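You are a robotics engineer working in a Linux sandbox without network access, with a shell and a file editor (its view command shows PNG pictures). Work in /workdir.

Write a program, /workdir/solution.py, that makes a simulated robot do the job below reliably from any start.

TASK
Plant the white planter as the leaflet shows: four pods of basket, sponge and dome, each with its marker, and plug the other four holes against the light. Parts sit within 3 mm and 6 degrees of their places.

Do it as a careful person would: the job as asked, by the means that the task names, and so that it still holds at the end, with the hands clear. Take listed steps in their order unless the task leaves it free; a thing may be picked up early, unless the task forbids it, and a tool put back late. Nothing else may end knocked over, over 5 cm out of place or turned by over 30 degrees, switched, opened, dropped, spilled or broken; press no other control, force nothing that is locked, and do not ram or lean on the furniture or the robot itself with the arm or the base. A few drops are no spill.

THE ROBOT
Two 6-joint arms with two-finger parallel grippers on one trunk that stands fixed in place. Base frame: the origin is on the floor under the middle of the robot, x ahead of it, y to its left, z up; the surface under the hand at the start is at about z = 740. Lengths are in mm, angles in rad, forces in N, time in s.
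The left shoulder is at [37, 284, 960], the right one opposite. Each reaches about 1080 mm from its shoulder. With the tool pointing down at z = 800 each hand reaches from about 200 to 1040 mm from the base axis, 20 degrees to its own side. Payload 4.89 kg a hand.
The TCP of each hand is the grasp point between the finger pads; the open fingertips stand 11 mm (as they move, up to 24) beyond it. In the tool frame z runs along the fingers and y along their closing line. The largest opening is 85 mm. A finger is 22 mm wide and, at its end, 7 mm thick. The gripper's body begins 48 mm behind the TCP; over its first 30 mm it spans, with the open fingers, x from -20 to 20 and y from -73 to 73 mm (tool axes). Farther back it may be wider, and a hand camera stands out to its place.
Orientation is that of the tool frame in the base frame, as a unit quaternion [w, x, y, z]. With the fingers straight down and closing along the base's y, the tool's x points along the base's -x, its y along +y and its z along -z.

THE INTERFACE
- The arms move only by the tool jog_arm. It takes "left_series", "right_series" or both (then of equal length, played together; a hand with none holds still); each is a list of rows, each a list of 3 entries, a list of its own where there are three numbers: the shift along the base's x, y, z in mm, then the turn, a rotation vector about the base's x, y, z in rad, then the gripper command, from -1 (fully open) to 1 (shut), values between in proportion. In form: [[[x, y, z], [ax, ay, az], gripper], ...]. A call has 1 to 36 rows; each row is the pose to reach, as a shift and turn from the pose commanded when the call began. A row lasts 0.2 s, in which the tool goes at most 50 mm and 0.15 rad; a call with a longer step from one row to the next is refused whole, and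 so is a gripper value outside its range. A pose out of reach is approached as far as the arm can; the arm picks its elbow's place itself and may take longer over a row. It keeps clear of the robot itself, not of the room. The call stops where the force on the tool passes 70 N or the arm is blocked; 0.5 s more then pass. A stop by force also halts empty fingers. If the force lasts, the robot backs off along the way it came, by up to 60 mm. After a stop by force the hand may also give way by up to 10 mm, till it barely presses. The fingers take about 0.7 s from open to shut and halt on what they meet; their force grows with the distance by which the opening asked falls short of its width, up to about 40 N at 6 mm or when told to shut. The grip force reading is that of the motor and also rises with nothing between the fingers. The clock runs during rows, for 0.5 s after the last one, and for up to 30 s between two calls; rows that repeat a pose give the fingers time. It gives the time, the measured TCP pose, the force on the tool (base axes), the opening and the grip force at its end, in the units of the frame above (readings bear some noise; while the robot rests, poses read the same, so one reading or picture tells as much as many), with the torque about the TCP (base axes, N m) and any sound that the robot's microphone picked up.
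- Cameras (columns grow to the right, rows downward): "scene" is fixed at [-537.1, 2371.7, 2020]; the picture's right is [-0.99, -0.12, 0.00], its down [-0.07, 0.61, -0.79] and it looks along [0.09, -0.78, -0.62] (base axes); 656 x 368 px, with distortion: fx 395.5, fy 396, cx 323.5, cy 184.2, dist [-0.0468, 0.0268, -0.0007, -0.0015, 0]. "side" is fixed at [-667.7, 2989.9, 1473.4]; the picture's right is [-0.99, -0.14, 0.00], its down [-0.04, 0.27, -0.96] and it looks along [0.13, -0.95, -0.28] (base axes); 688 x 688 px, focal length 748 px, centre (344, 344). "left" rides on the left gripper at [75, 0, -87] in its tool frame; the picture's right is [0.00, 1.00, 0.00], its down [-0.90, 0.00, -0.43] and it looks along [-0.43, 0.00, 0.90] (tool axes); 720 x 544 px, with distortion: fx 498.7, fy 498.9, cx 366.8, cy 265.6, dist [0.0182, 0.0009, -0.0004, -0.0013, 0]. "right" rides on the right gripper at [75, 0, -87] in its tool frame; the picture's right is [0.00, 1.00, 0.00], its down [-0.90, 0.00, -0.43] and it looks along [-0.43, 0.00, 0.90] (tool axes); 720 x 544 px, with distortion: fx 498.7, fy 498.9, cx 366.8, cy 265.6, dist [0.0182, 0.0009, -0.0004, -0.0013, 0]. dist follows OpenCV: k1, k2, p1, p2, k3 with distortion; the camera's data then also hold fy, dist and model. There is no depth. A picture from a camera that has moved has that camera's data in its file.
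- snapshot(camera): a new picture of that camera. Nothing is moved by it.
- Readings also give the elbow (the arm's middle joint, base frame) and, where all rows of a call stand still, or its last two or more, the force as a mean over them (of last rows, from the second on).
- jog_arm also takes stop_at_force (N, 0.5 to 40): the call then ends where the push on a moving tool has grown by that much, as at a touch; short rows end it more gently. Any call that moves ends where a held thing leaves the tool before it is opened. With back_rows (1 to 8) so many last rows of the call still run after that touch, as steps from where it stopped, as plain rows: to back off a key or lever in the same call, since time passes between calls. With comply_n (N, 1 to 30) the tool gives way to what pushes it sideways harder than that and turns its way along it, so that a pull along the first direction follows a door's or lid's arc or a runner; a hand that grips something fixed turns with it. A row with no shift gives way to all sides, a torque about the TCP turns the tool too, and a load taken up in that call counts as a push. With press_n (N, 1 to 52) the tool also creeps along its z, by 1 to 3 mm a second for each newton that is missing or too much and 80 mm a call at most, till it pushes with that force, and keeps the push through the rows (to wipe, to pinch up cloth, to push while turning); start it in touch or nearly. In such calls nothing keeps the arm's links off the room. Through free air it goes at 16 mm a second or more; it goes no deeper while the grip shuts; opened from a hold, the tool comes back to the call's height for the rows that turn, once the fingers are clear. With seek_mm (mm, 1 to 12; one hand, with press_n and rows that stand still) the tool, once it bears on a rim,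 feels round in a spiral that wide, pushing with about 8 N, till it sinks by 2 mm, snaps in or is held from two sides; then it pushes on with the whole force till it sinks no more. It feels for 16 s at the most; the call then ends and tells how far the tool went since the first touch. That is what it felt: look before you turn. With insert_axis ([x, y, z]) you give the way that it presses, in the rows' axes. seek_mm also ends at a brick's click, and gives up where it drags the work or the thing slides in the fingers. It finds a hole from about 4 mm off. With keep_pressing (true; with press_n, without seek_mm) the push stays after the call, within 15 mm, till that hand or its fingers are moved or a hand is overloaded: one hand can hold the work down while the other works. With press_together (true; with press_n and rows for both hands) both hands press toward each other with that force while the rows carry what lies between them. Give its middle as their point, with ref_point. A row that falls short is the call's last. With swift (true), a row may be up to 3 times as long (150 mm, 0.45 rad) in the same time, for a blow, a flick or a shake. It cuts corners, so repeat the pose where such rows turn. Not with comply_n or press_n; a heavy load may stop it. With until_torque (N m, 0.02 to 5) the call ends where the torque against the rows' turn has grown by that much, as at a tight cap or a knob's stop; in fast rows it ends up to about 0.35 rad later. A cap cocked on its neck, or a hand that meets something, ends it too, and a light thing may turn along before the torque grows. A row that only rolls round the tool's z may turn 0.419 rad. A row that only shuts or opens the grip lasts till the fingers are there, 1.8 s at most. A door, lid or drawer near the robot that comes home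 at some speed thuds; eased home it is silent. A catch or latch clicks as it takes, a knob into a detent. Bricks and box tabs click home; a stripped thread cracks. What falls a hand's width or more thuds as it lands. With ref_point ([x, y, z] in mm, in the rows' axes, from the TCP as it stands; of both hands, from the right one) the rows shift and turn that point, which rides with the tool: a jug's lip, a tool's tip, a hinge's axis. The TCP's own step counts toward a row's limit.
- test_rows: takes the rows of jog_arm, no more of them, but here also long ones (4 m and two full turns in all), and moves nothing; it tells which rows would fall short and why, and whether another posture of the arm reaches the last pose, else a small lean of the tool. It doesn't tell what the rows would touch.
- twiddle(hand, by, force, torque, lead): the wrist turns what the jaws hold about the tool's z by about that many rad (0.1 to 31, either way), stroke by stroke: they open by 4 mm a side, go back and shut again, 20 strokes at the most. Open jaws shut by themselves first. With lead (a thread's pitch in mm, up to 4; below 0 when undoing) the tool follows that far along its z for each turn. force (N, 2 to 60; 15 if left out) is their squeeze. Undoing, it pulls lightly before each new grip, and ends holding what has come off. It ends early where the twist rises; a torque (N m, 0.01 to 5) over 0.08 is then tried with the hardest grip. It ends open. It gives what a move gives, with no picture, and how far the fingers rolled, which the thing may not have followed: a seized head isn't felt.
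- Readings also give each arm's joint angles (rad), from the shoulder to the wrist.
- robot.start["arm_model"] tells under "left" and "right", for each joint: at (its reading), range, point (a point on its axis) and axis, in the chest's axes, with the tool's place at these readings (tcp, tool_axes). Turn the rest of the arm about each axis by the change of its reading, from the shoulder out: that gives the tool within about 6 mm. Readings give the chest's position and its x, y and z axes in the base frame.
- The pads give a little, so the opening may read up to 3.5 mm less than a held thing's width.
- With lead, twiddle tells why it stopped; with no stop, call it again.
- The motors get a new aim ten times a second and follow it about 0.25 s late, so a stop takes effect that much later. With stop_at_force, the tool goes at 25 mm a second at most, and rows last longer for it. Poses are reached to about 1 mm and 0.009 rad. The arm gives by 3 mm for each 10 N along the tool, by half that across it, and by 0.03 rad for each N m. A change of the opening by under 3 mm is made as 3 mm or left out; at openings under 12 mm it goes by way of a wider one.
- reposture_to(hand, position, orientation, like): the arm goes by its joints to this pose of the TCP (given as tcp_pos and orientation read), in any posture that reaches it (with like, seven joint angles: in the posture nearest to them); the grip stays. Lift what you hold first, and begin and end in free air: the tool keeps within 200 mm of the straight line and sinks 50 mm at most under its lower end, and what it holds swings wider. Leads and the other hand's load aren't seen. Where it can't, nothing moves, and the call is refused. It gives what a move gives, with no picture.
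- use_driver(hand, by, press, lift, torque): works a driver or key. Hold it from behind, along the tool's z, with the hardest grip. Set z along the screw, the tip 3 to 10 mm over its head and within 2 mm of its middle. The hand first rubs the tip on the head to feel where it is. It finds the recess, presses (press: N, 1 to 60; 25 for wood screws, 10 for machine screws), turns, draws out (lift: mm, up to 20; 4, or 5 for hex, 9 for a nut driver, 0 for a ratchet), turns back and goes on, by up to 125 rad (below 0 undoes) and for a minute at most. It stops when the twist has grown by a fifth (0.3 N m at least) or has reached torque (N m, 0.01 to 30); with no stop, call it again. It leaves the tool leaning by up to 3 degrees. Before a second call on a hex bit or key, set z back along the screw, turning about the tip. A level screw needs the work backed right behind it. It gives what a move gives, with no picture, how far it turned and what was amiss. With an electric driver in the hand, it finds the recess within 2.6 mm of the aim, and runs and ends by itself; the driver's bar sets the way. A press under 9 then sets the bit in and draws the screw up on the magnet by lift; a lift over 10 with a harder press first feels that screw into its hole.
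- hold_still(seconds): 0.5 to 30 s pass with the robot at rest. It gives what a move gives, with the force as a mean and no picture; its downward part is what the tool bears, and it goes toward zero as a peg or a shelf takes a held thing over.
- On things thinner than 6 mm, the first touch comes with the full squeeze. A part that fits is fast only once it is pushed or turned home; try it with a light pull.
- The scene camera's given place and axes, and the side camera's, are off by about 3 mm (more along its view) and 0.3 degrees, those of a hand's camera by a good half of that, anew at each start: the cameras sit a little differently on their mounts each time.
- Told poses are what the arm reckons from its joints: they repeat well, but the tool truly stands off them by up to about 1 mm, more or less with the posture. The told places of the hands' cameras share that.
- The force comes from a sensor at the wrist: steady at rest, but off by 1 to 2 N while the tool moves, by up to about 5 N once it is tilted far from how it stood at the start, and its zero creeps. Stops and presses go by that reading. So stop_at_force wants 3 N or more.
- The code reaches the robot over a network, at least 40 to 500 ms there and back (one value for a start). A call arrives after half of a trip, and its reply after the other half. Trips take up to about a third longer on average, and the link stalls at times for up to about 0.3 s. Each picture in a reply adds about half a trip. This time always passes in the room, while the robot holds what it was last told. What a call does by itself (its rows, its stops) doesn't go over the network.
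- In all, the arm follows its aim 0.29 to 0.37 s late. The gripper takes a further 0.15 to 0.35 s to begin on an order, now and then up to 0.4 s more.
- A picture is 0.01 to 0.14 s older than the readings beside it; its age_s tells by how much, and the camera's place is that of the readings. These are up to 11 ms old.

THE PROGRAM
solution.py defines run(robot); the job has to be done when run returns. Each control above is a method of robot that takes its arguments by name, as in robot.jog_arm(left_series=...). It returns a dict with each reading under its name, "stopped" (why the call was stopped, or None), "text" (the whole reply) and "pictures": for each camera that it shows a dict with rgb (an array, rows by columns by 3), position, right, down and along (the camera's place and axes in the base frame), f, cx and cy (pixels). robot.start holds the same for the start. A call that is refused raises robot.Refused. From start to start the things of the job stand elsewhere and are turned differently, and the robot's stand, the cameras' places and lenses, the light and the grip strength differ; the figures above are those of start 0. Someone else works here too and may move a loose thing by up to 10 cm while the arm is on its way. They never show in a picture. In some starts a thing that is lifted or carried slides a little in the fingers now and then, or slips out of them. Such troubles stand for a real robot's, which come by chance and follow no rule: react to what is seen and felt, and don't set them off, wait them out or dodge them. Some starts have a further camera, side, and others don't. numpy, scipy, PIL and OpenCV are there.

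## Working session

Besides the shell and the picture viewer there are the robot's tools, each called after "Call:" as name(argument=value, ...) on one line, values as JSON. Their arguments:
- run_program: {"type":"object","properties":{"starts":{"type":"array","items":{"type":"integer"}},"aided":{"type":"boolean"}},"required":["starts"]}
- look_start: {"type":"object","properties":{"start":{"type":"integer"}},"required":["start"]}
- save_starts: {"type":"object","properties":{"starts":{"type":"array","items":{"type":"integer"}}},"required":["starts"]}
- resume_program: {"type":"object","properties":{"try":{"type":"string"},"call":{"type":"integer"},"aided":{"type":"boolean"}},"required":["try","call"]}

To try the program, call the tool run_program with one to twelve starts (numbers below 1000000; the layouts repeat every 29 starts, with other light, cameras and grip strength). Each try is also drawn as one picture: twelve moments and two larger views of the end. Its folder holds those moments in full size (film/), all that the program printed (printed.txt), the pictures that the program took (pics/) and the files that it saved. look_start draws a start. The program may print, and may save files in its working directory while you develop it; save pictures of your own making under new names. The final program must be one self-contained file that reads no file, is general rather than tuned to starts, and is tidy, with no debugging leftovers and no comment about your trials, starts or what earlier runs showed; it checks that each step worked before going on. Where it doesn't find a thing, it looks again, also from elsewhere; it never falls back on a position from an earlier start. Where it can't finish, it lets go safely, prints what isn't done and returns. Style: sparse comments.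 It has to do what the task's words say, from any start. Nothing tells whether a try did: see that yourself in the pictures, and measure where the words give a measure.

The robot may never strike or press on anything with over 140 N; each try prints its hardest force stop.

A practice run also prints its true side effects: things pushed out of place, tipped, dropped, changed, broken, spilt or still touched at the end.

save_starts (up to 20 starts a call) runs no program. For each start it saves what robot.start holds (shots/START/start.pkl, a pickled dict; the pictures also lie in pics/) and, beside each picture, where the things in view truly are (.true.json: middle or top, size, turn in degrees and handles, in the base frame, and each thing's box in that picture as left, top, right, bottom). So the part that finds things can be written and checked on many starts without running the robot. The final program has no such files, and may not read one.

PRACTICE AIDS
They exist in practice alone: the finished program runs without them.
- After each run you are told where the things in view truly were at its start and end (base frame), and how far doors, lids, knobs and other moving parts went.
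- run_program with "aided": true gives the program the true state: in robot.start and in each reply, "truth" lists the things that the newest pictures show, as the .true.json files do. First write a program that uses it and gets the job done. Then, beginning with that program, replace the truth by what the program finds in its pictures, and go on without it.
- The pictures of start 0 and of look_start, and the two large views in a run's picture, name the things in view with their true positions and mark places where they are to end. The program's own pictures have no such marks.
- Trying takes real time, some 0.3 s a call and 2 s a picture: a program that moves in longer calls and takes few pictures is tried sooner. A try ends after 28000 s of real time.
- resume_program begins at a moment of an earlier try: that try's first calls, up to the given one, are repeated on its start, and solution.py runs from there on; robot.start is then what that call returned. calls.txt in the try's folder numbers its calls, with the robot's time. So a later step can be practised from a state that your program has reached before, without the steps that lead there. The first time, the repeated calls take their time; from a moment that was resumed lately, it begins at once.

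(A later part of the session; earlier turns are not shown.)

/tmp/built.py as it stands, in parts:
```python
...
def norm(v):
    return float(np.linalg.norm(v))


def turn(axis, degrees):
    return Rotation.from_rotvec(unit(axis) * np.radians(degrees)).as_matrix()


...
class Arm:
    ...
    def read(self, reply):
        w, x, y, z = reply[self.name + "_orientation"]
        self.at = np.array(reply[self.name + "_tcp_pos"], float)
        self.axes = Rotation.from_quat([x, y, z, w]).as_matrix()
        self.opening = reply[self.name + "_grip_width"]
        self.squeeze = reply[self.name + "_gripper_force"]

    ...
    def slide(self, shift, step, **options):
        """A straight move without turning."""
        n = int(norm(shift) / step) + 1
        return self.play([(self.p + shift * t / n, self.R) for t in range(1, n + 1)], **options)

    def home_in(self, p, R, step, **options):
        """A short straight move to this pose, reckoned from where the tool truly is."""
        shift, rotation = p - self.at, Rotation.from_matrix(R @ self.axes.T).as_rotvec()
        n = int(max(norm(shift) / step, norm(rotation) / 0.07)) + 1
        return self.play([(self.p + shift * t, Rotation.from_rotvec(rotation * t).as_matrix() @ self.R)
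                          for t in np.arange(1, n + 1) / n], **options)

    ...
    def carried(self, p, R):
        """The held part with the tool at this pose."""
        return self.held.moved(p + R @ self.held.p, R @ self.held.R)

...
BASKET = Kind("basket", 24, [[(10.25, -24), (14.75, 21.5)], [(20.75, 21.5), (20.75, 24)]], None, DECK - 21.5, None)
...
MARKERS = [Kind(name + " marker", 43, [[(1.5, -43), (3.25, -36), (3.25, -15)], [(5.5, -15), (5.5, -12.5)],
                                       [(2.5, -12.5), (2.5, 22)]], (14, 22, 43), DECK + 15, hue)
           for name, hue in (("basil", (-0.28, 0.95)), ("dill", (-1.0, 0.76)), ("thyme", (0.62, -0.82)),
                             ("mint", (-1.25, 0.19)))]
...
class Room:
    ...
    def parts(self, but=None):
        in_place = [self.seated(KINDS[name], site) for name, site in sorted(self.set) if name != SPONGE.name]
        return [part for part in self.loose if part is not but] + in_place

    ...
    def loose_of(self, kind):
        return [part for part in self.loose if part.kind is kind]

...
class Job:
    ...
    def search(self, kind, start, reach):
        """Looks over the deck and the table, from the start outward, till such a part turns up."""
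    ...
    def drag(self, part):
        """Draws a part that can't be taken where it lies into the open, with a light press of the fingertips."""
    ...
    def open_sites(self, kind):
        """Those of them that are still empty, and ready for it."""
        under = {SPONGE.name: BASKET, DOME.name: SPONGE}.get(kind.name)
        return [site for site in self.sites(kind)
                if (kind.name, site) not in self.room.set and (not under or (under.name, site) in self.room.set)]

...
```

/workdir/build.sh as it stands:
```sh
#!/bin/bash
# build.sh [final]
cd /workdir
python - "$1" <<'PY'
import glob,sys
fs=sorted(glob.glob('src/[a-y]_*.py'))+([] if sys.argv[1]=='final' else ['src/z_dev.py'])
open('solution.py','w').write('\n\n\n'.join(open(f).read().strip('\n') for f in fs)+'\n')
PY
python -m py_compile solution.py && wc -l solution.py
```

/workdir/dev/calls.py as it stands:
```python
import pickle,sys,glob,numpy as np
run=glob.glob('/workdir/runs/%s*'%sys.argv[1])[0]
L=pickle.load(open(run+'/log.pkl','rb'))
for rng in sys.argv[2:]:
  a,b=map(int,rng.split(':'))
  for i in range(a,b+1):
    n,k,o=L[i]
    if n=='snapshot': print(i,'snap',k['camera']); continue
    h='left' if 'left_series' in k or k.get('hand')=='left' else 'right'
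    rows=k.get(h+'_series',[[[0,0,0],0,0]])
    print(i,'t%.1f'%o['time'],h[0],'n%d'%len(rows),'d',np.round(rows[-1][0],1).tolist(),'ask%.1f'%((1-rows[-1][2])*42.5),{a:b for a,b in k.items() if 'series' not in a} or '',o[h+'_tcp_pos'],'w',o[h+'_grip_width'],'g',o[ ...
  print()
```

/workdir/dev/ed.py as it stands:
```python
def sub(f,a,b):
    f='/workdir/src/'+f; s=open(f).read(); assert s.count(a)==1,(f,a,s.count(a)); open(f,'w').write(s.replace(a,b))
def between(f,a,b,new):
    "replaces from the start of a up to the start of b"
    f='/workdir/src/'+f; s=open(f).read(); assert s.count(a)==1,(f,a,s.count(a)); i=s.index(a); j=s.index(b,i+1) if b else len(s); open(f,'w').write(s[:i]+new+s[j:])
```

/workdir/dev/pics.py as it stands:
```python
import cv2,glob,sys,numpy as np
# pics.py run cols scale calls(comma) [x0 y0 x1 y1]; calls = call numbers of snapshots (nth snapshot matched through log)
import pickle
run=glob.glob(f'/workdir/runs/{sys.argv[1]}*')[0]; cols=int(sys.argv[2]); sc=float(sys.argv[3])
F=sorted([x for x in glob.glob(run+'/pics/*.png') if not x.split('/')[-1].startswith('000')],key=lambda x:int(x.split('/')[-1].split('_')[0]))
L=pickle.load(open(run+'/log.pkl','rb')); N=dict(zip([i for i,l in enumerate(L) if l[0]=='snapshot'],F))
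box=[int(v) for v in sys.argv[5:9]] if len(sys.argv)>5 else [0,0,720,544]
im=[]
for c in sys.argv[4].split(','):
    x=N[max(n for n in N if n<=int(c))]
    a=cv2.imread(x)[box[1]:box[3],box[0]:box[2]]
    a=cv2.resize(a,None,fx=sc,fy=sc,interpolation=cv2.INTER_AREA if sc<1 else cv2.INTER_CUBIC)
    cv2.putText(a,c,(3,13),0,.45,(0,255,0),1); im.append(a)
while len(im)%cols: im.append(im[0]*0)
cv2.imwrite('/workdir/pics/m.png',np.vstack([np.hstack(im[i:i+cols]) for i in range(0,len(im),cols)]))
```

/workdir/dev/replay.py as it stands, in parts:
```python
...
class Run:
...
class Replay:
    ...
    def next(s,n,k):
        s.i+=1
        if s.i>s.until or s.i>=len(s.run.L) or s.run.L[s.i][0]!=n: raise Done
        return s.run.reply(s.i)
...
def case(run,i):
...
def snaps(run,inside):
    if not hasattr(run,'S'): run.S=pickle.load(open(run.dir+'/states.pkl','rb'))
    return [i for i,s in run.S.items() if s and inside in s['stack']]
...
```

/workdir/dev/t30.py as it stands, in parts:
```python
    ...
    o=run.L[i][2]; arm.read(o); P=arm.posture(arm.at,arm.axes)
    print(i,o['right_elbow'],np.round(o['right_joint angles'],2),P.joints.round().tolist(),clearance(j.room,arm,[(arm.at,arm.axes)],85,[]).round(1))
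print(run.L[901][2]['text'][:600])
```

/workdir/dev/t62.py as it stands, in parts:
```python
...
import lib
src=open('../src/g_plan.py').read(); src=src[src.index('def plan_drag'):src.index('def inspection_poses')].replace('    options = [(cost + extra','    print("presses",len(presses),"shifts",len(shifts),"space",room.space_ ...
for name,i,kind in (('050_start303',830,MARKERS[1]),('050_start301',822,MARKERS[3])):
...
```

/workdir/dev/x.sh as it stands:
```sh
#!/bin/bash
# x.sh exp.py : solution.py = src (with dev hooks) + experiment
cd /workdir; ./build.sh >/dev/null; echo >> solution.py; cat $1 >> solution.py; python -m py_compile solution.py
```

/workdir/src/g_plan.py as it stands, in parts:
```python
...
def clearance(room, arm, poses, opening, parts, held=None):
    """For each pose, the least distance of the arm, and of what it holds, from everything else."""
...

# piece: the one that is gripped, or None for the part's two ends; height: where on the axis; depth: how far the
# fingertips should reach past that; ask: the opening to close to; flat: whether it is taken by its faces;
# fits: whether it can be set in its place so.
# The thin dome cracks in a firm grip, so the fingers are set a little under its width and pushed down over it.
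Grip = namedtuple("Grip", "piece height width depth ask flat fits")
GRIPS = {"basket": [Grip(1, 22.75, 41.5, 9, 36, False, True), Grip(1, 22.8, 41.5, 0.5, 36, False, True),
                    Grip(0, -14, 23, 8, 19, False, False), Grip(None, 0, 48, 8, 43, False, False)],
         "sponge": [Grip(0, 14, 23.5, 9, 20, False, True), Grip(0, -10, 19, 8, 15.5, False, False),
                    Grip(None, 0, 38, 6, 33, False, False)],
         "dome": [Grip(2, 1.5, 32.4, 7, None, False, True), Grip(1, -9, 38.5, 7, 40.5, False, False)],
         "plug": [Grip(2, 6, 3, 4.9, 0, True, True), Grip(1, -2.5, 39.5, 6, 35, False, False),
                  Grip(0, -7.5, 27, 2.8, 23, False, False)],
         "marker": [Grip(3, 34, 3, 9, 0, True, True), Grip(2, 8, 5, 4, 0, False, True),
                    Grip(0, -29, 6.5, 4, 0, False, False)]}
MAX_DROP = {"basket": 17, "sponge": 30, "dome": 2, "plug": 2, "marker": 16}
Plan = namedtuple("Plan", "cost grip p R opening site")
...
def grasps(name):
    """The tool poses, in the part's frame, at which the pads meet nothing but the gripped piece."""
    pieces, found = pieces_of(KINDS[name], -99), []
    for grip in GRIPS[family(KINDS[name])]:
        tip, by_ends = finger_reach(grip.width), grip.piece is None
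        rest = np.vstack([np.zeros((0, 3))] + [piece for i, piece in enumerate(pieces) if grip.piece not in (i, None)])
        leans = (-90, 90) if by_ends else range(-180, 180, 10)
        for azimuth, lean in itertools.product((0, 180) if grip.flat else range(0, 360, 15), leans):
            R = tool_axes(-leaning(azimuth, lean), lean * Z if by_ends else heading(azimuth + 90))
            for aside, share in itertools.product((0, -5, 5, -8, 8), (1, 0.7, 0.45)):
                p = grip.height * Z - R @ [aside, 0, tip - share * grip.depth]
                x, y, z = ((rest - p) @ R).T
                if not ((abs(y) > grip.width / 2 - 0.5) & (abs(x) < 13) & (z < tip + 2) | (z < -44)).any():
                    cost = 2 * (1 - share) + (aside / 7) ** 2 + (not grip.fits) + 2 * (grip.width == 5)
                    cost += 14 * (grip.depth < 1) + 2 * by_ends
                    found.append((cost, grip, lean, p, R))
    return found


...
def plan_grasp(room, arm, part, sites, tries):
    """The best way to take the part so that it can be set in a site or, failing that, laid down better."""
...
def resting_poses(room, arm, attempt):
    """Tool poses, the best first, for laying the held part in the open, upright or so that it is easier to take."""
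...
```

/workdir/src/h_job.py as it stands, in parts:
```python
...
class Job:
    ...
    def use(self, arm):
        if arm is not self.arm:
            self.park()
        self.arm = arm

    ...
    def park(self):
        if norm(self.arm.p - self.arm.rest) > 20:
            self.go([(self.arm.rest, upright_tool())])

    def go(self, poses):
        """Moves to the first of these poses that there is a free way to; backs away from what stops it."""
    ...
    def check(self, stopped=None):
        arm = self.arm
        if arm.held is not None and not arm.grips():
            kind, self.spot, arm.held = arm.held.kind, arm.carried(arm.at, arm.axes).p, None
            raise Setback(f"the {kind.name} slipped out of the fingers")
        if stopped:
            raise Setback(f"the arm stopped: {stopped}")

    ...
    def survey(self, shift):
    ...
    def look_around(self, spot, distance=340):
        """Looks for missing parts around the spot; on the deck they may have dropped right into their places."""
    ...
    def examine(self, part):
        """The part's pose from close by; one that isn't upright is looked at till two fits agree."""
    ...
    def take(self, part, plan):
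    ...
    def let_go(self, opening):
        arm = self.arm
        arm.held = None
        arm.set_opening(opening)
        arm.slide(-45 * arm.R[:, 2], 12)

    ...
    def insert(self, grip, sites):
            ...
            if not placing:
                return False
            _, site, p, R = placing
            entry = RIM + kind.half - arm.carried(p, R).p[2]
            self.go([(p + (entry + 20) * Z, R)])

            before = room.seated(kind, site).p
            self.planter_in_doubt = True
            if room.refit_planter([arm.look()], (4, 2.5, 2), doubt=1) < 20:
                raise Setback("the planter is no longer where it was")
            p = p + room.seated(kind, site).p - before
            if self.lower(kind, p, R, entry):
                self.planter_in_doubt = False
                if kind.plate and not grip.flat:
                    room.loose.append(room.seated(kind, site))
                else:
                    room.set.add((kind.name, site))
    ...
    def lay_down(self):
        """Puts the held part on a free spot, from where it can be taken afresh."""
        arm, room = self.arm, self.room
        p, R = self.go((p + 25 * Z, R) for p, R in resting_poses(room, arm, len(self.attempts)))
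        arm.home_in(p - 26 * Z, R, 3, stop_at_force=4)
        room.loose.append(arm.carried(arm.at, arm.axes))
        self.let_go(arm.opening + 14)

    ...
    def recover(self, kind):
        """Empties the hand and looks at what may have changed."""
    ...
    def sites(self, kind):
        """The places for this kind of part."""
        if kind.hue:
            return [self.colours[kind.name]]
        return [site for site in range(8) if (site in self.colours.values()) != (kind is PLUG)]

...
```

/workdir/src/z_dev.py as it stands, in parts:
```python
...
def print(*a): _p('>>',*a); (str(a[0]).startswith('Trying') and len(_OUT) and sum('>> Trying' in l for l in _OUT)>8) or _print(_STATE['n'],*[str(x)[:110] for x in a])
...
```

```bash
cd /workdir; for s in 301 302 303 307; do echo == $s; grep -v "deck\|held\|look_around\|True\|searched" runs/051_start$s/dev.txt | sed 's/array//g; s/stopped in row [0-9]* //' | tail -9 | cut -c1-130; done
```

```text
== 301
[884 1898] examine mint m [507.1, -305.9, 753.6] t94 az-36 m0.17 
[890 1912] examine mint m [507.3, -306.0, 753.6] t94 az-36 m0.16 
[890 1912] plan c12.0 w6.5 open24 tool tilt 4 lean 90 twist 146 site None 1.1s
[898 1930] took ask0.0 w5.6 f33.9 [28.5 -0.  23.1]
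[900 1936] release mint m [504.4, -315.3, 757.8] t82 az-90 m0.00 F [-0.2, 0.8, 1.5] w5.6
[909 1956] examine mint m [504.0, -316.3, 753.6] t94 az-90 m0.20 
[909 1956] plan c12.9 w6.5 open24 tool tilt 4 lean 90 twist -88 site None 1.2s
[916 1971] >> Trying again: the mint marker slipped out of the fingers
[922 1982] end real 1844s cpu 167s
== 302
[1095 2636] >> Trying again: the arm stopped: fell short
[1103 2652] examine thyme  [528.6, -312.6, 753.9] t94 az148 m0.07  | true d[0.6, -0.6, -0.1] t94 y58
[1109 2666] examine thyme  [528.6, -312.7, 753.6] t94 az148 m0.06  | true d[0.6, -0.7, -0.4] t94 y58
[1109 2666] plan c11.1 w5 open24 tool tilt 34 lean 60 twist -35 site 4 1.8s
[1112 2674] >> Trying again: the thyme marker is no longer where it was
[1118 2687] examine thyme  [531.2, -306.8, 753.6] t94 az149 m0.08  | true d[0.2, 0.2, -0.4] t94 y59
[1124 2700] examine thyme  [531.3, -307.0, 753.6] t94 az149 m0.07  | true d[0.3, 0.0, -0.4] t94 y59
[1124 2700] plan c8.5 w5 open24 tool tilt 34 lean 60 twist -35 site 4 1.3s
[1124 2700] end real 2497s cpu 281s
== 303
[881 1956] >> Trying again: the dill marker was not gripped
[889 1972] examine dill m [450.2, -299.0, 753.6] t94 az174 m0.10  | true d[0.2, 0.0, -0.4] t94 y-96
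[895 1986] examine dill m [450.2, -298.9, 753.6] t94 az173 m0.11  | true d[0.2, 0.1, -0.4] t94 y-96
[895 1986] plan c15.6 w6.5 open24 tool tilt 4 lean 90 twist -4 site None 0.4s
[901 1997] >> Trying again: the dill marker was not gripped
[909 2014] examine dill m [449.6, -299.0, 753.6] t94 az173 m0.10  | true d[0.6, -0.0, 0.6] t94 y-97
[915 2027] examine dill m [449.5, -299.0, 753.6] t94 az173 m0.10  | true d[0.5, -0.0, 0.6] t94 y-97
[915 2027] plan c16.9 w6.5 open24 tool tilt 6 lean 100 twist -5 site None 1.0s
[915 2027] end real 1931s cpu 268s
== 307
[1423 3387] >> Trying again: the basket was not gripped
[1434 3414] examine basket [614.6, -127.2, 762.5] t110 az84 m0.31 
[1441 3433] examine basket [611.7, -124.9, 774.2] t140 az67 m0.21 
[1441 3433] plan c12.1 w23 open38 tool tilt 47 lean 100 twist 120 site None 2.0s
[1450 3452] >> Trying again: the basket was not gripped
[1460 3476] examine basket [611.9, -123.7, 771.7] t139 az61 m0.24 
[1470 3506] examine basket [612.2, -125.6, 767.8] t129 az66 m0.33 
[1470 3506] plan c15.5 w23 open38 tool tilt 40 lean 100 twist 48 site None 4.5s
[1470 3506] end real 2990s cpu 278s
```

```bash
cd /workdir; f(){ awk -F'[][ ]' -v a=$2 -v b=$3 '$2>=a&&$2<=b' runs/051_start$1/dev.txt | grep -v "deck\|look_around\|True\|searched\|heard" | sed 's/array//g; s/stopped in row [0-9]* //; s/Trying again: //' | awk '/examine/{e=$0;next} e{print e;e=""} {print}' | cut -c1-125; }; echo 301; f 301 735 884; echo 303; f 303 770 880
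```

```text
301
[738 1583] examine thyme  [643.8, -327.0, 758.9] t80 az90 m0.09  | true d[-1.2, 1.0, -0.1] t80 y-90
[738 1583] plan c3.6 w3 open24 tool tilt 40 lean 40 twist 70 site 4 0.3s
[745 1598] took ask0.0 w2.8 f30.7 [21.5 -0.  45.8]
[747 1602] held [0. 0. 0.] rot0.0 | true-prior(tool) [-0.1, -0.9, -0.2] t0/0
[751 1612] release thyme  [590.4, -55.0, 847.0] t0 az138 m0.00 F [0.9, -0.4, 4.9] w2.8
[757 1625] examine mint m [716.9, -382.9, 794.0] t0 az0 m0.23 sunk 
[757 1625] plan c1.2 w3 open24 tool tilt 0 lean 0 twist 99 site 7 0.5s
[765 1644] took ask0.0 w2.8 f30.7 [ 0.3  0.  49.8]
[765 1644] CHAOS drop mint marker [ 717. -343.  845.]
[767 1648] >> the mint marker slipped out of the fingers
[782 1679] examine mint m [704.9, -317.2, 753.6] t94 az94 m0.29 
[782 1679] plan c11.0 w5 open24 tool tilt 44 lean 50 twist 77 site 7 1.4s
[791 1703] took ask0.0 w4.4 f31.8 [-0.7  0.  27.3]
[794 1709] held [-0.  0. -0.] rot0.0 
[796 1712] >> the planter is no longer where it was
[798 1722] release mint m [503.8, -299.8, 757.1] t82 az-30 m0.00 F [2.2, -0.2, 1.2] w4.4
[810 1747] examine mint m [504.8, -300.5, 753.6] t94 az-30 m0.16 
[810 1747] plan c14.3 w6.5 open24 tool tilt 4 lean 90 twist -29 site None 1.1s
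[816 1758] >> the mint marker was not gripped
[830 1788] examine mint m [506.2, -301.8, 753.6] t94 az-34 m0.15 
[830 1788] plan c14.3 w6.5 open24 tool tilt 4 lean 90 twist -33 site None 1.2s
[836 1800] >> the mint marker was not gripped
[850 1830] examine mint m [506.1, -303.2, 753.6] t94 az-40 m0.17 
[850 1830] plan c14.2 w6.5 open24 tool tilt 4 lean 90 twist -38 site None 1.0s
[856 1840] >> the mint marker was not gripped
[870 1871] examine mint m [508.2, -302.5, 753.6] t94 az-33 m0.17 
[870 1871] plan c8.8 w6.5 open24 tool tilt 4 lean 90 twist -31 site None 1.2s
[876 1882] >> the mint marker was not gripped
303
[774 1726] took ask0.0 w2.9 f22.7 [ 0.6  0.  49.8]
[774 1726] CHAOS drop dill marker [ 467. -341.  845.]
[776 1730] >> the dill marker slipped out of the fingers
[791 1763] examine dill m [447.6, -303.7, 753.6] t94 az169 m0.30  | true d[0.6, 0.3, -0.4] t94 y-101
[791 1763] plan c14.3 w6.5 open24 tool tilt 4 lean 90 twist -8 site None 0.4s
[799 1782] took ask0.0 w6.1 f26.3 [29.2 -0.1 22.4]
[799 1782] CHAOS drop dill marker [ 439. -313.  803.]
[801 1786] >> the dill marker slipped out of the fingers
[815 1818] examine dill m [452.7, -303.4, 753.6] t94 az175 m0.10  | true d[0.7, 0.6, -0.4] t94 y-95
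[815 1818] plan c14.0 w6.5 open24 tool tilt 4 lean 90 twist -2 site None 0.6s
[821 1830] >> the dill marker was not gripped
[835 1859] examine dill m [451.8, -303.9, 753.6] t94 az179 m0.10  | true d[-0.2, 0.1, 0.6] t94 y-91
[835 1859] plan c14.5 w6.5 open24 tool tilt 4 lean 90 twist 2 site None 0.2s
[841 1870] >> the dill marker was not gripped
[855 1901] examine dill m [450.6, -303.7, 753.6] t94 az179 m0.09  | true d[0.6, 0.3, -0.4] t94 y-91
[855 1901] plan c10.7 w6.5 open24 tool tilt 4 lean 90 twist 1 site None 0.3s
[861 1912] >> the dill marker was not gripped
[875 1944] examine dill m [449.9, -301.3, 753.6] t94 az176 m0.10  | true d[-0.1, 0.7, -0.4] t94 y-94
[875 1944] plan c12.5 w6.5 open24 tool tilt 4 lean 90 twist -2 site None 0.5s
```

```bash
cd /workdir; python dev/calls.py 051_start303 817:822 | cut -c1-150;  python dev/calls.py 051_start301 812:817 | cut -c1-150; f(){ awk -F'[][ ]' -v a=$2 -v b=$3 '$2>=a&&$2<=b' runs/051_start$1/dev.txt | grep -v "look_around\|True\|searched\|heard" | sed 's/array//g; s/stopped in row [0-9]* //; s/Trying again: //' | awk '/examine/{e=$0;next} e{print e;e=""} {print}' | cut -c1-125; }; f 302 960 1100 | head -50
```

```text
817 t1824.3 r n10 d [9.7, 23.7, -34.0] ask24.0  [477.1, -305.9, 818.2] w 23.6 g 0.1 F [0.3, 0.3, 0.7]  
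818 snap right
819 t1826.0 r n4 d [1.3, 0.7, -19.6] ask24.0  [478.5, -304.6, 798.7] w 23.6 g 0.0 F [0.1, 0.5, 0.9]  
820 t1828.2 r n7 d [1.3, -0.7, -20.1] ask24.0 {'stop_at_force': 5} [480.1, -305.8, 778.6] w 23.6 g 0.0 F [0.1, 0.3, 0.8]  
821 t1829.9 r n2 d [0.0, 0.0, 0.0] ask0.0  [480.8, -305.8, 780.9] w 0.0 g 18.3 F [0.5, 0.8, 6.2]  
822 t1831.9 r n2 d [0.0, 0.0, 0.0] ask10.0  [480.7, -305.8, 781.1] w 10.1 g 0.1 F [-0.1, 0.6, 0.7]  

812 t1752.7 r n7 d [-35.4, 37.6, -37.2] ask24.0  [483.3, -288.0, 819.0] w 24.4 g 0.0 F [0.7, 0.2, 1.3]  
813 snap right
814 t1754.4 r n4 d [-1.1, 0.7, -20.4] ask24.0  [482.1, -288.1, 798.1] w 24.4 g 0.1 F [0.7, 0.5, 1.2]  
815 t1756.5 r n7 d [-1.1, 1.5, -19.5] ask24.0 {'stop_at_force': 5} [481.4, -285.9, 779.0] w 24.4 g 0.1 F [0.4, 0.5, 0.9]  
816 t1758.2 r n2 d [0.0, 0.0, 0.0] ask0.0  [481.4, -285.6, 780.6] w 0.0 g 25.9 F [-0.2, 1.1, 6.3]  
817 t1760.1 r n2 d [0.0, 0.0, 0.0] ask10.0  [481.3, -285.6, 780.9] w 10.0 g 0.1 F [0.7, 0.7, 0.5]  

[962 2303] took ask0.0 w2.7 f22.0 [ 0.3 -0.1 49.9]
[964 2306] held [ 0. -0. -0.] rot0.0 | true-prior(tool) [0.9, -0.2, 0.1] t0/0
[966 2310] deck [ 0.57 -0.81 -0.12] 79
[968 2316] release basil  [548.4, 77.1, 847.0] t0 az-101 m0.00 F [-1.8, 0.7, 2.0] w2.7
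[975 2332] examine dill m [523.2, -383.6, 794.0] t0 az0 m0.13 sunk  | true d[0.2, 0.4, 0.0] t0 y-90
[975 2332] plan c1.1 w3 open24 tool tilt 0 lean 0 twist 103 site 3 1.0s
[983 2353] took ask0.0 w2.7 f21.9 [ 0.1 -0.1 49.5]
[985 2355] held [ 0. -0.  0.] rot0.0 | true-prior(tool) [-0.3, 0.1, 0.1] t0/0
[987 2361] deck [-0.56  0.47  0.04] 90
[989 2367]    stopped: (right hand): the force on the tool changed by as mu
[989 2367] release dill m [617.3, 11.0, 847.5] t0 az111 m0.00 F [-0.5, 1.1, 1.3] w2.7
[996 2382] examine thyme  [595.2, -383.4, 794.0] t0 az0 m0.10 sunk  | true d[0.2, 0.6, 0.0] t0 y-90
[996 2382] plan c1.2 w3 open24 tool tilt 0 lean 0 twist 99 site 4 1.0s
[1003 2401] CHAOS drop thyme marker [ 595. -384.  804.]
[1005 2405] >> the arm stopped: the held thing left the tool
[1007 2418] >> the arm stopped: fell short
[1008 2424] >> the thyme marker slipped out of the fingers
[1022 2460] examine thyme  [457.7, -316.9, 794.2] t1 az177 m0.21  | true d[0.7, 0.1, 0.2] t0 y-51
[1022 2460] plan c1.3 w3 open24 tool tilt 9 lean 10 twist -40 site 4 0.3s
[1029 2475] took ask0.0 w2.7 f22.0 [-6.1  0.1 48.9]
[1031 2478] held [-0.  0. -0.] rot0.0 | true-prior(tool) [0.3, 0.3, -0.2] t1/0
[1033 2482] deck [ 0.11 -0.03  0.01] 4
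[1033 2482] >> the planter is no longer where it was
[1035 2490]    stopped: (right hand): the force on the tool changed by as muc
[1035 2490] release thyme  [463.6, -315.7, 791.1] t62 az90 m0.00 F [1.0, -2.3, 1.9] w2.7
[1041 2502] deck [ 1.93 -1.57  1.32] 334
[1062 2556] examine thyme  [519.3, -317.4, 753.6] t94 az146 m0.06  | true d[0.3, -0.4, -0.4] t94 y56
[1062 2556] plan c10.6 w5 open24 tool tilt 34 lean 60 twist -38 site 4 1.7s
[1066 2565] >> the arm stopped: fell short
[1091 2627] examine thyme  [529.9, -306.5, 753.6] t94 az149 m0.07  | true d[-0.1, -0.5, -0.4] t94 y59
[1091 2627] plan c10.4 w5 open24 tool tilt 34 lean 60 twist -35 site 4 1.0s
[1095 2636] >> the arm stopped: fell short
```

```bash
cd /workdir; python dev/calls.py 051_start302 1002:1010 | cut -c1-170; python dev/calls.py 051_start302 1063:1068 | cut -c1-170; cd dev; python - <<'E'
from replay import *
run=Run('051_start302')
for i in (1006,1007,1063,1064,1065,1066):
    if run.L[i][0]=='jog_arm':
        o=run.L[i][2]; print(i,np.round(o['right_joint angles'],2),o['right_elbow'],o['text'][-260:].replace('\n',' | ') if i in(1006,1065) else '')
E
```

```text
1002 t2399.0 r n7 d [0.6, -0.4, -19.7] ask24.0 {'stop_at_force': 5} [595.4, -383.8, 843.7] w 24.5 g 0.1 F [-0.2, 0.8, 0.9]  
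1003 t2400.9 r n2 d [0.0, 0.0, 0.0] ask0.0  [595.3, -383.7, 843.7] w 2.7 g 21.9 F [-0.2, 0.2, 1.0]  
1004 t2403.2 r n7 d [0.0, 0.0, 10.0] ask16.7  [595.1, -383.9, 853.4] w 16.8 g 0.0 F [0.0, 0.4, 1.5]  
1005 t2405.0 r n2 d [0, 0, 0] ask0.0  [595.1, -383.9, 853.4] w 2.7 g 22.0 F [0.0, 0.6, 1.4]  
1006 t2411.2 r n24 d [-88.1, 68.6, -30.9] ask0.0  [510.4, -319.6, 831.8] w 4.1 g 22.9 F [6.5, -14.5, 28.1]  
1007 t2417.8 r n24 d [84.7, -64.3, 21.6] ask0.0  [592.1, -379.3, 844.0] w 2.7 g 21.1 F [-1.0, 0.2, 0.4]  
1008 t2424.2 r n24 d [-100.1, 94.0, -21.5] ask0.0  [492.1, -285.7, 826.9] w 0.0 g 22.8 F [0.6, -1.1, 7.9]  
1009 t2428.6 r n12 d [-88.4, 0.1, 117.1] ask85.0  [403.4, -285.3, 940.4] w 85.2 g 0.1 F [-0.1, 0.3, 0.9]  
1010 snap right

1063 t2560.1 r n2 d [0.0, 0.0, 0.0] ask24.0  [542.5, -336.4, 852.1] w 24.0 g 0.5 F [0.2, 0.5, 0.8]  
1064 t2563.0 r n10 d [-53.4, 39.6, -43.8] ask24.0  [489.0, -296.7, 807.9] w 23.6 g 0.0 F [-0.2, -2.1, 2.5]  
1065 snap right
1066 t2565.2 r n4 d [9.3, -6.5, -16.2] ask24.0  [493.6, -301.8, 803.8] w 26.4 g 5.8 F [-15.0, 1.1, 35.5]  
1067 t2567.8 r n2 d [0.0, 0.0, 0.0] ask36.4  [494.1, -302.2, 804.7] w 36.7 g 0.0 F [-0.8, -1.9, 2.8]  
1068 t2569.8 r n5 d [-20.5, 14.9, 37.2] ask36.4  [477.7, -288.8, 829.1] w 36.7 g 0.0 F [-0.8, -2.8, 2.5]  

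1006 [-0.04  0.76  0.    1.45  1.15  1.63 -0.  ] [350.9, -426.2, 1268.7] 45, 0.756, 0.0, 1.449, 1.147, 1.627, -0.005] | right_elbow: [350.9, -426.2, 1268.7] | right joints allow a turn about the tool's z of: [2.967, -2.967] | chest position: [-0.3, -0.3, 960.0] | chest axes: [[1.0, 0.0, 0.0003], [0.0, 1.0, 0.0001], [-0.0003, -0.0001, 1.0]]
1007 [-0.18  0.33  0.    2.02  2.34  1.57 -1.74] [196.9, -437.9, 1362.0] 
1063 [-0.15  0.27  0.    2.04  2.15  1.48  0.54] [172.2, -429.9, 1370.1] 
1064 [0.2  0.42 0.   2.5  3.36 1.98 0.7 ] [227.0, -380.0, 1349.1] 
1066 [0.19 0.44 0.   2.49 3.37 1.99 0.69] [237.0, -380.2, 1344.1] 
```

```bash
cd /workdir; grep "deck" runs/051_start301/dev.txt | awk -F'[][ ]' '$2>740&&$2<815'; grep -h "\] deck" runs/04[0-3]*/dev.txt runs/05*/dev.txt | awk '{n=$NF; b=n<20?"<20":n<30?"<30":n<45?"<45":">=45"; c[b]++} END{for(k in c)print k,c[k]}'; python dev/pics.py 051_start301 2 0.7 794,796; grep -n "def fit_planter" -A42 src/d_fixtures.py
```

```text
[749 1606] deck [-0.46 -0.08 -0.08] 82
[796 1712] deck [-0.22  0.3  -0.03] 14
[804 1732] deck [ 4.54 -3.59  0.17] 291
<45 51
>=45 1443
<20 4
<30 6
100:def fit_planter(views, pose, reaches=(8, 4, 2.5, 2), calibrate=False, covered=None, doubt=50.0):
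101-    """Moves the pose, and if asked the camera's mount, onto the edges. Also gives how many of them fit."""
102-    covered = covered or [False] * len(views)
103-    images = [view.seen(view.rgb.max(axis=2), mask) for view, mask in zip(views, covered)]
104-    state = np.r_[pose, views[0].arm.mount_error] if calibrate else np.array(pose, float)
105-    spread = np.array([doubt, doubt, doubt / 3, 1.2, 1.2, 2.2, 0.002, 0.002, 0.002])[:len(state)]
106-    expected = np.r_[pose, np.zeros(6)][:len(state)]
107-
108-    def misses(state):
109-        result = []
110-        for view, (index, pixels) in zip(views, edges):
111-            if calibrate:
112-                view.mount(state[3:])
113-            off = view.on_level(pixels, EDGE_POINTS[index, 2]) - placed(EDGE_POINTS[index], state[:3])
114-            result.append((off * placed(EDGE_NORMALS[index], (0, 0, state[2]))).sum(axis=1))
115-        return np.concatenate(result)
116-
117-    for reach in reaches:
118-        edges = [find_edges(view, image, state[:3], reach) for view, image in zip(views, images)]
119-        for _ in range(4):
120-            miss = misses(state)
121-            slopes = np.column_stack([(misses(state + step) - miss) * 1e3 for step in np.diag(spread) * 1e-3])
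122-            weight = 0.5 / (1 + (miss / (0.2 * reach)) ** 2) ** 2
123-            normal = slopes.T @ (slopes * weight[:, None]) + np.eye(len(state))
124-            state = state - spread * np.linalg.solve(normal, slopes.T @ (miss * weight) + (state - expected) / spread)
125-    miss = misses(state)
126-    if calibrate:
127-        views[0].arm.mount_error = state[3:]
128-    return state[:3], int((abs(miss) < 0.6).sum())
129-
130-
131-def grid(us, vs, z):
132-    return np.array([[u, v, z] for u in us for v in vs], float)
133-
134-
135-def find_planter(views):
136-    """The planter's pose, as yet uncertain by half a turn, or None."""
137-    images = [view.seen(ramp(view.pale, 0.3, 0.45)) for view in views]
138-    inside = np.vstack([rounded_box(a, a - 82, 25, DECK, 12)[0] for a in (150, 125)])
139-    outside = np.vstack([rounded_box(a, a - 82, 35, DECK, 12)[0] for a in (164, 176)])
140-    pose, contrast = locate(views, images, inside, outside, range(-90, 90, 4))
141-    return pose if contrast > 0.55 else None
142-
```

View /workdir/pics/m.png

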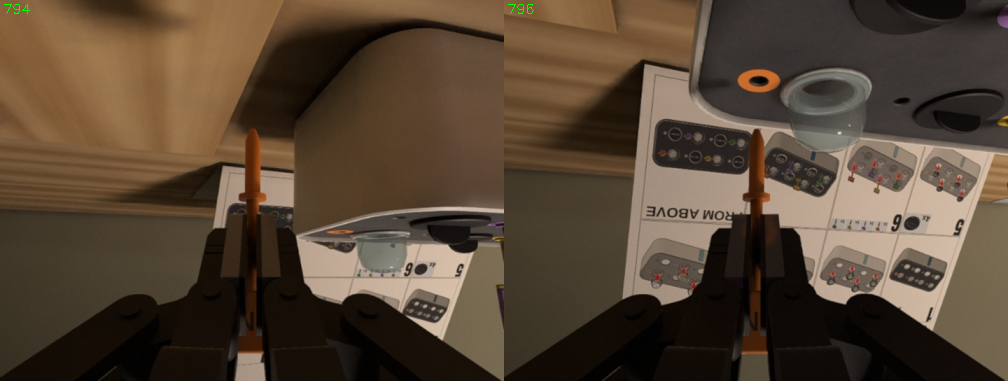

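```bash
cd /workdir/dev; python - <<'E'
from ed import *
sub('g_plan.py','Grip(0, -29, 6.5, 4, 0, False, False)','Grip(0, -29, 6.5, 6.5, 0, False, False)')
sub('g_plan.py','''                    cost = 2 * (1 - share) + (aside / 7) ** 2 + (not grip.fits) + 2 * (grip.width == 5)
                    cost += 14 * (grip.depth < 1) + 2 * by_ends
                    found.append((cost, grip, lean, p, R))
''','''                    found.append((grip.cost + 2 * (1 - share) + (aside / 7) ** 2, grip, lean, p, R))
''')
between('g_plan.py','''# piece: the one''','''MAX_DROP =''','''# piece: the one that is gripped, or None for the part's two ends; height: where on the axis; depth: how far the
# fingertips should reach past that; ask: the opening to close to; flat: whether it is taken by its faces;
# fits: whether it can be set in its place so; cost: how much less sure a hold it is.
# The thin dome cracks in a firm grip, so the fingers are set a little under its width and pushed down over it.
Grip = namedtuple("Grip", "piece height width depth ask flat fits cost")
GRIPS = {"basket": [Grip(1, 22.75, 41.5, 9, 36, False, True, 0), Grip(1, 22.8, 41.5, 0.5, 36, False, True, 14),
                    Grip(0, -14, 23, 8, 19, False, False, 1), Grip(None, 0, 48, 8, 43, False, False, 4)],
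         "sponge": [Grip(0, 14, 23.5, 9, 20, False, True, 0), Grip(0, -10, 19, 8, 15.5, False, False, 1),
                    Grip(None, 0, 38, 6, 33, False, False, 3)],
         "dome": [Grip(2, 1.5, 32.4, 7, None, False, True, 0), Grip(1, -9, 38.5, 7, 40.5, False, False, 1)],
         "plug": [Grip(2, 6, 3, 4.9, 0, True, True, 0), Grip(1, -2.5, 39.5, 6, 35, False, False, 1),
                  Grip(0, -7.5, 27, 2.8, 23, False, False, 1)],
         "marker": [Grip(3, 34, 3, 9, 0, True, True, 0), Grip(2, 8, 5, 4, 0, False, True, 2),
                    Grip(0, -29, 6.5, 6.5, 0, False, False, 7)]}
''')
sub('h_job.py','''doubt=1) < 20:''','''doubt=1) < 10:''')
sub('h_job.py','''        arm, room = self.arm, self.room
        p, R = self.go((p + 25''','''        arm, room = self.arm, self.room
        if clearance(room, arm, [(arm.p, arm.R)], arm.opening, room.parts(), arm.held)[0] < 5:
            self.check(arm.slide(50 * Z, 6))
        p, R = self.go((p + 25''')
E
cat > e_pin.py <<'E'
def _exp(robot):
    j=Job(robot); j.survey(0); room=j.room; arm=j.right; j.use(arm); kind=MARKERS[2]
    part=j.examine(room.loose_of(kind)[0]); j.take(part,plan_grasp(room,arm,part,j.sites(kind),0)); j.lay_down()
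    GRIPS['marker'][:2]=[]; grasps.cache_clear()
    for k in range(6):
        try:
            part=j.examine(room.loose_of(kind)[0]); j.attempts.append((kind,part.p)); j.take(part,plan_grasp(room,arm,part,j.sites(kind),k%3)); j.lay_down()
        except Setback as s: print('setback',s); j.spot=part.p; j.recover(kind)
    j.use(j.left); arm=j.left; kind=BASKET
    part=j.examine(min(room.loose_of(kind),key=j.awkwardness)); j.take(part,plan_grasp(room,arm,part,j.sites(kind),0))
    pose=next(resting_poses(room,arm,0)); j.go([(pose[0]+25*Z,pose[1])]); q=arm.carried(arm.at,arm.axes); arm.home_in(pose[0]+8*Z,turn(pose[1][:,1],40)@pose[1],4); j.let_go(60); j.look_around(q.p)
    GRIPS['basket'][:3]=[]; grasps.cache_clear()
    for k in range(3):
        try:
            part=j.examine(min(room.loose_of(kind),key=lambda a:norm(a.p-q.p))); j.attempts.append((kind,part.p)); j.take(part,plan_grasp(room,arm,part,j.sites(kind),k)); j.lay_down(); q=room.loose[-1]
        except Setback as s: print('setback',s); j.spot=part.p; j.recover(kind)
    j.park()
_run=_exp
E
cd ..; dev/x.sh dev/e_pin.py
```

```text
(no output)
```

Call:
run_program(starts=[1], aided=true)

```text
start 1: the program ran to its end; ended at 151 s after 62 calls; force stops 0; side effects: none; picture: runs/052_start1/film.png
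truly, at the start (base frame, mm): white planter middle [546.0, 10.0, 787.0], turned -81.0 degrees; pod basket middle [359.0, 188.0, 755.0], turned -42.0 degrees; sown peat sponge middle [449.0, 360.0, 768.0], turned -55.0 degrees; pod basket middle [473.0, 251.0, 773.0], turned -90.0 degrees; sown peat sponge middle [488.0, 382.0, 750.0], turned -157.0 degrees; pod dome middle [479.0, -260.0, 765.0], turned -91.0 degrees; pod basket middle [545.0, 251.0, 773.0], turned -90.0 degrees; sown peat sponge middle [545.0, 326.0, 768.0], turned -90.0 degrees; pod dome middle [551.0, -233.0, 765.0], turned -69.0 degrees; hole plug middle [549.0, -334.0, 759.0], turned -41.0 degrees; thyme marker middle [547.0, -401.0, 794.0], turned -91.0 degrees; pod basket middle [617.0, 251.0, 773.0], turned -90.0 degrees; sown peat sponge middle [617.0, 326.0, 768.0], turned -90.0 degrees; pod dome middle [623.0, -263.0, 765.0], turned -91.0 degrees; hole plug middle [621.0, -336.0, 759.0], turned -16.0 degrees; mint marker middle [619.0, -403.0, 794.0], turned -91.0 degrees
truly, at the end (base frame, mm): white planter middle [546.0, 10.0, 787.0], turned -81.0 degrees; pod basket middle [359.0, 188.0, 755.0], turned -42.0 degrees; sown peat sponge middle [449.0, 360.0, 768.0], turned -55.0 degrees; pod basket middle [473.0, 251.0, 773.0], turned -90.0 degrees; sown peat sponge middle [488.0, 382.0, 750.0], turned -157.0 degrees; pod dome middle [479.0, -260.0, 765.0], turned -91.0 degrees; pod basket middle [545.0, 251.0, 773.0], turned -90.0 degrees; sown peat sponge middle [545.0, 326.0, 768.0], turned -90.0 degrees; hole plug middle [549.0, -334.0, 759.0], turned -41.0 degrees; thyme marker middle [377.0, -88.0, 750.0], turned 120.0 degrees; pod basket middle [617.0, 251.0, 773.0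], turned -90.0 degrees; sown peat sponge middle [617.0, 326.0, 768.0], turned -90.0 degrees; dome board middle [513.0, -326.0, 759.0], turned -91.0 degrees; basket board middle [509.0, 286.0, 752.0], turned -90.0 degrees; planting leaflet middle [810.0, -33.0, 873.0], turned -98.0 degrees
run
    try: _run(_Rec(robot))
         ~~~~^^^^^^^^^^^^^
  File "solution.py", line 2137, in _exp
    part=j.examine(room.loose_of(kind)[0]); j.attempts.append((kind,part.p)); j.take(part,plan_grasp(room,arm,part,j.sites(kind),k%3)); j.lay_down()
                                                                              ~~~~~~^^^^^^^^^^^^^^^^^^^^^^^^^^^^^^^^^^^^^^^^^^^^^^^^^^
  File "solution.py", line 2081, in g
    t=_tm.time(); r=f(*a,**k)
                    ~^^^^^^^^
  File "solution.py", line 1749, in take
    arm, room, grip, R = self.arm, self.room, plan.grip, plan.R
                                              ^^^^^^^^^
AttributeError: 'NoneType' object has no attribute 'grip'
```

```bash
cd /workdir; tail -n +5 runs/052_start1/dev.txt | grep -v "look_around\|searched" | sed 's/stopped in row [0-9]* //' | cut -c1-120 | head -50
```

```text
[42 96] examine thyme  [546.9, -401.1, 794.0] t0 az0 m0.11 sunk  | true d[-0.1, -0.1, 0.0] t0 y-91
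[42 96] plan c1.2 w3 open24 tool tilt 0 lean 0 twist 101 site 4 0.5s
[50 116] took ask0.0 w2.8 f37.6 [-0.1 -0.1 49.4]
[53 129] release thyme  [378.0, -90.3, 762.7] t60 az-60 m0.00 F [-4.7, 0.2, -1.1] w2.8
[62 151] examine thyme  [376.4, -87.2, 750.6] t78 az-60 m0.18  | true d[-0.6, 0.8, 0.6] t80 y120
[62 151] plan None 3.1s
[62 151] Traceback (most recent call last):
  File "solution.py", line 2123, in run
    try: _run(_Rec(robot))
         ~~~~^^^^^^^^^^^^^
  File "solution.py", line 2137, in _exp
    part=j.examine(room.loose_of(kind)[0]); j.attempts.append((kind,part.p)); j.take(part,plan_grasp(room,arm,part,j.sit
                                                                              ~~~~~~^^^^^^^^^^^^^^^^^^^^^^^^^^^^^^^^^^^^
  File "solution.py", line 2081, in g
    t=_tm.time(); r=f(*a,**k)
                    ~^^^^^^^^
  File "solution.py", line 1749, in take
    arm, room, grip, R = self.arm, self.room, plan.grip, plan.R
                                              ^^^^^^^^^
AttributeError: 'NoneType' object has no attribute 'grip'

[62 151] end real 141s cpu 23s
```

```bash
cd /workdir/dev; python - <<'E'
s=open('e_pin.py').read()
s=s.replace("j.take(part,plan_grasp(room,arm,part,j.sites(kind),k%3)); j.lay_down()","plan=plan_grasp(room,arm,part,j.sites(kind),k%3); j.drag(part) if plan is None else (j.take(part,plan), j.lay_down())")
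s=s.replace("j.take(part,plan_grasp(room,arm,part,j.sites(kind),k)); j.lay_down(); q=room.loose[-1]","plan=plan_grasp(room,arm,part,j.sites(kind),k); j.drag(part) if plan is None else (j.take(part,plan), j.lay_down()); q=room.loose[-1]")
open('e_pin.py','w').write(s)
E
cd ..; dev/x.sh dev/e_pin.py
```

```text
(no output)
```

Call:
run_program(starts=[1], aided=true)

```text
start 1: the program ran to its end; ended at 607 s after 248 calls; force stops 0; side effects: none; picture: runs/053_start1/film.png
truly, at the start (base frame, mm): white planter middle [546.0, 10.0, 787.0], turned -81.0 degrees; pod basket middle [359.0, 188.0, 755.0], turned -42.0 degrees; sown peat sponge middle [449.0, 360.0, 768.0], turned -55.0 degrees; pod basket middle [473.0, 251.0, 773.0], turned -90.0 degrees; sown peat sponge middle [488.0, 382.0, 750.0], turned -157.0 degrees; pod dome middle [479.0, -260.0, 765.0], turned -91.0 degrees; pod basket middle [545.0, 251.0, 773.0], turned -90.0 degrees; sown peat sponge middle [545.0, 326.0, 768.0], turned -90.0 degrees; pod dome middle [551.0, -233.0, 765.0], turned -69.0 degrees; hole plug middle [549.0, -334.0, 759.0], turned -41.0 degrees; thyme marker middle [547.0, -401.0, 794.0], turned -91.0 degrees; pod basket middle [617.0, 251.0, 773.0], turned -90.0 degrees; sown peat sponge middle [617.0, 326.0, 768.0], turned -90.0 degrees; pod dome middle [623.0, -263.0, 765.0], turned -91.0 degrees; hole plug middle [621.0, -336.0, 759.0], turned -16.0 degrees; mint marker middle [619.0, -403.0, 794.0], turned -91.0 degrees
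truly, at the end (base frame, mm): white planter middle [546.0, 10.0, 787.0], turned -81.0 degrees; pod basket middle [359.0, 188.0, 755.0], turned -42.0 degrees; sown peat sponge middle [449.0, 360.0, 768.0], turned -55.0 degrees; pod dome middle [413.0, -203.0, 759.0], turned 73.0 degrees; hole plug middle [400.0, -305.0, 759.0], turned 132.0 degrees; basil marker middle [404.0, -398.0, 794.0], turned -91.0 degrees; pod basket middle [619.0, 444.0, 755.0], turned 64.0 degrees; sown peat sponge middle [488.0, 382.0, 750.0], turned -157.0 degrees; pod dome middle [479.0, -260.0, 765.0], turned -91.0 degrees; hole plug middle [477.0, -333.0, 759.0], turned -66.0 degrees; dill marker middle [475.0, -400.0, 794.0], turned -91.0 degrees; pod basket middle [545.0, 251.0, 773.0], turned -90.0 degrees; sown peat sponge middle [545.0, 326.0, 768.0], turned -90.0 degrees; pod dome middle [551.0, -233.0, 765.0], turned -69.0 degrees; hole plug middle [549.0, -334.0, 759.0], turned -41.0 degrees; thyme marker middle [377.0, -121.0, 745.0], turned 1.0 degrees
144 setback the thyme marker slipped out of the fingers
```

```bash
cd /workdir; tail -n +9 runs/053_start1/dev.txt | grep -v "look_around\|searched" | sed 's/stopped in row [0-9]* //' | cut -c1-100 | head -50
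```

```text
[62 155] examine thyme  [375.4, -84.9, 750.7] t78 az-60 m0.18  | true d[-0.6, 0.1, 0.7] t80 y120
[62 155] plan None 3.8s
[65 172]    stopped: (right hand): the force on the tool changed by as mu
[80 208] examine thyme  [388.4, -79.6, 744.6] t94 az-56 m0.06  | true d[-0.6, 0.4, -0.4] t94 y34
[80 208] plan c21.2 w6.5 open24 tool tilt 4 lean 90 twist 94 site None 0.8s
[87 223] took ask0.0 w5.9 f42.0 [27.8  0.1 21.4]
[90 234] release thyme  [378.1, -121.2, 751.0] t82 az90 m0.00 F [-0.5, -0.2, 0.0] w5.9
[99 254] examine thyme  [377.5, -120.7, 744.6] t94 az91 m0.08  | true d[-0.5, -0.7, 0.6] t94 y-180
[99 254] plan c21.5 w6.5 open24 tool tilt 4 lean 90 twist -114 site None 0.7s
[107 274] took ask0.0 w5.9 f40.9 [28.8 -0.1 22.1]
[110 284] release thyme  [378.5, -120.0, 750.7] t82 az-90 m0.00 F [0.0, -0.7, -0.2] w5.9
[118 299] examine thyme  [378.1, -120.9, 744.6] t94 az-90 m0.07  | true d[0.1, 0.1, -0.4] t94 y0
[118 299] plan c21.3 w6.5 open24 tool tilt 4 lean 90 twist 63 site None 0.7s
[125 316] took ask0.0 w5.9 f41.4 [28.5  0.  21.8]
[127 321] release thyme  [378.0, -120.2, 749.9] t82 az-60 m0.00 F [0.8, -0.7, -0.1] w5.9
[136 342] examine thyme  [378.2, -120.8, 744.6] t94 az-60 m0.07  | true d[-0.8, 0.2, -0.4] t94 y30
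[136 342] plan c21.1 w6.5 open24 tool tilt 4 lean 90 twist 93 site None 0.8s
[144 359]    stopped: (right hand): the held thing left the tool; the comma
[144 359] >> setback the thyme marker slipped out of the fingers
[157 389] examine thyme  [377.5, -119.3, 744.6] t94 az-60 m0.06  | true d[-0.5, 0.7, -0.4] t94 y30
[157 389] plan c21.1 w6.5 open24 tool tilt 4 lean 90 twist -87 site None 0.6s
[165 407] took ask0.0 w5.9 f41.4 [-29.    0.2  21.7]
[167 413] release thyme  [378.1, -120.5, 750.2] t82 az-90 m0.00 F [0.4, -0.4, -0.3] w5.9
[174 432] examine basket [472.8, 251.3, 773.0] t0 az0 m0.05 sunk  | true d[-0.2, 0.3, 0.0] t0 y-90
[174 432] plan c0.6 w41.5 open56 tool tilt 0 lean 0 twist 5 site 0 1.7s
[181 449] took ask36.0 w41.7 f24.8 [ 0.2 -0.1 36.5]
[183 456] release basket [594.1, 450.4, 781.2] t40 az-0 m0.00 F [-1.4, 2.2, 0.1] w41.7
[198 488] examine basket [620.8, 450.6, 755.6] t77 az-2 m0.12  | true d[-0.2, 0.6, 0.6] t77 y-92
[198 488] plan c18.4 w48 open63 tool tilt 13 lean 90 twist 70 site None 0.4s
[206 506] took ask43.0 w47.9 f21.0 [ 0.5 -0.  17.7]
[208 513]    stopped: (left hand): the force on the tool changed by as muc
[208 513] release basket [618.6, 450.3, 762.3] t90 az30 m0.00 F [0.1, -1.3, -1.9] w47.9
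[216 530] examine basket [615.0, 451.5, 755.4] t77 az35 m0.17  | true d[-0.0, 0.5, 0.4] t77 y-47
[216 530] plan c18.3 w48 open63 tool tilt 13 lean 90 twist 109 site None 0.3s
[224 549] took ask43.0 w47.9 f20.2 [-0.2 -0.  18. ]
[226 556] release basket [618.0, 450.0, 760.5] t90 az-60 m0.00 F [-1.5, -2.6, 1.7] w47.9
[234 571] examine basket [616.6, 452.7, 755.8] t76 az-61 m0.16  | true d[-0.4, 0.7, 0.8] t77 y-116
[234 571] plan c19.0 w48 open63 tool tilt 14 lean 90 twist 6 site None 0.3s
[241 586] took ask43.0 w48.4 f24.8 [ 0.2 -0.  18.2]
[244 597]    stopped: (left hand): the force on the tool changed by as muc
[244 597] release basket [617.8, 450.2, 763.0] t90 az150 m0.00 F [0.0, -3.6, -1.4] w48.4
[248 607] end real 431s cpu 56s
```

```bash
cd /workdir/dev; cat > t63.py <<'E'
import re,sys; from replay import *
n=0
for d in sorted(glob.glob('/workdir/runs/04[123]_*'))[int(sys.argv[1])::2]:
    name=d.split('/')[-1]; L=open(d+'/dev.txt').read().split('\n'); run=None
    for a,b in zip(L,L[1:]):
        m=re.match(r'\[(\d+) \d+\] examine (\w+).*?\[(.*?)\] t(\d+)',a); p=re.search(r'plan c([\d.]+) w([\d.]+).*site (\w+)',b)
        if not(m and p) or (int(m[4])==0 and float(p[1])<2.5): continue
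        run=run or Run(name); S=[k for k in snaps(run,'take') if int(m[1])<k<int(m[1])+6]
        if not S: continue
        j,arm,v=case(run,S[0]); room=j.room; at=np.array(eval(m[3])); q=min(room.loose,key=lambda q:norm(q.p-at))
        pl=plan_grasp(room,arm,q,j.open_sites(q.kind),0); n+=1
        if pl is None or pl.cost>float(p[1])+1.5 or (pl.site is None)!=(p[3]=='None'): print(name,m[1],m[2],m[4],'old',p[1],p[2],p[3],'new',pl and (round(pl.cost,1),pl.grip.width,pl.site),flush=True)
print(n,'cases')
E
export OMP_NUM_THREADS=1; (timeout 570 python t63.py 0 > /tmp/a.txt 2>&1 &  timeout 570 python t63.py 1 > /tmp/b.txt 2>&1; wait); cat /tmp/a.txt /tmp/b.txt | sed 's/np.float64//' | cut -c1-150
```

```text
043_start206 233 sponge 86 old 7.3 23.5 3 new ((12.9), 23.5, None)
043_start206 290 sponge 82 old 5.4 23.5 0 new ((12.8), 23.5, None)
70 cases
69 cases
```

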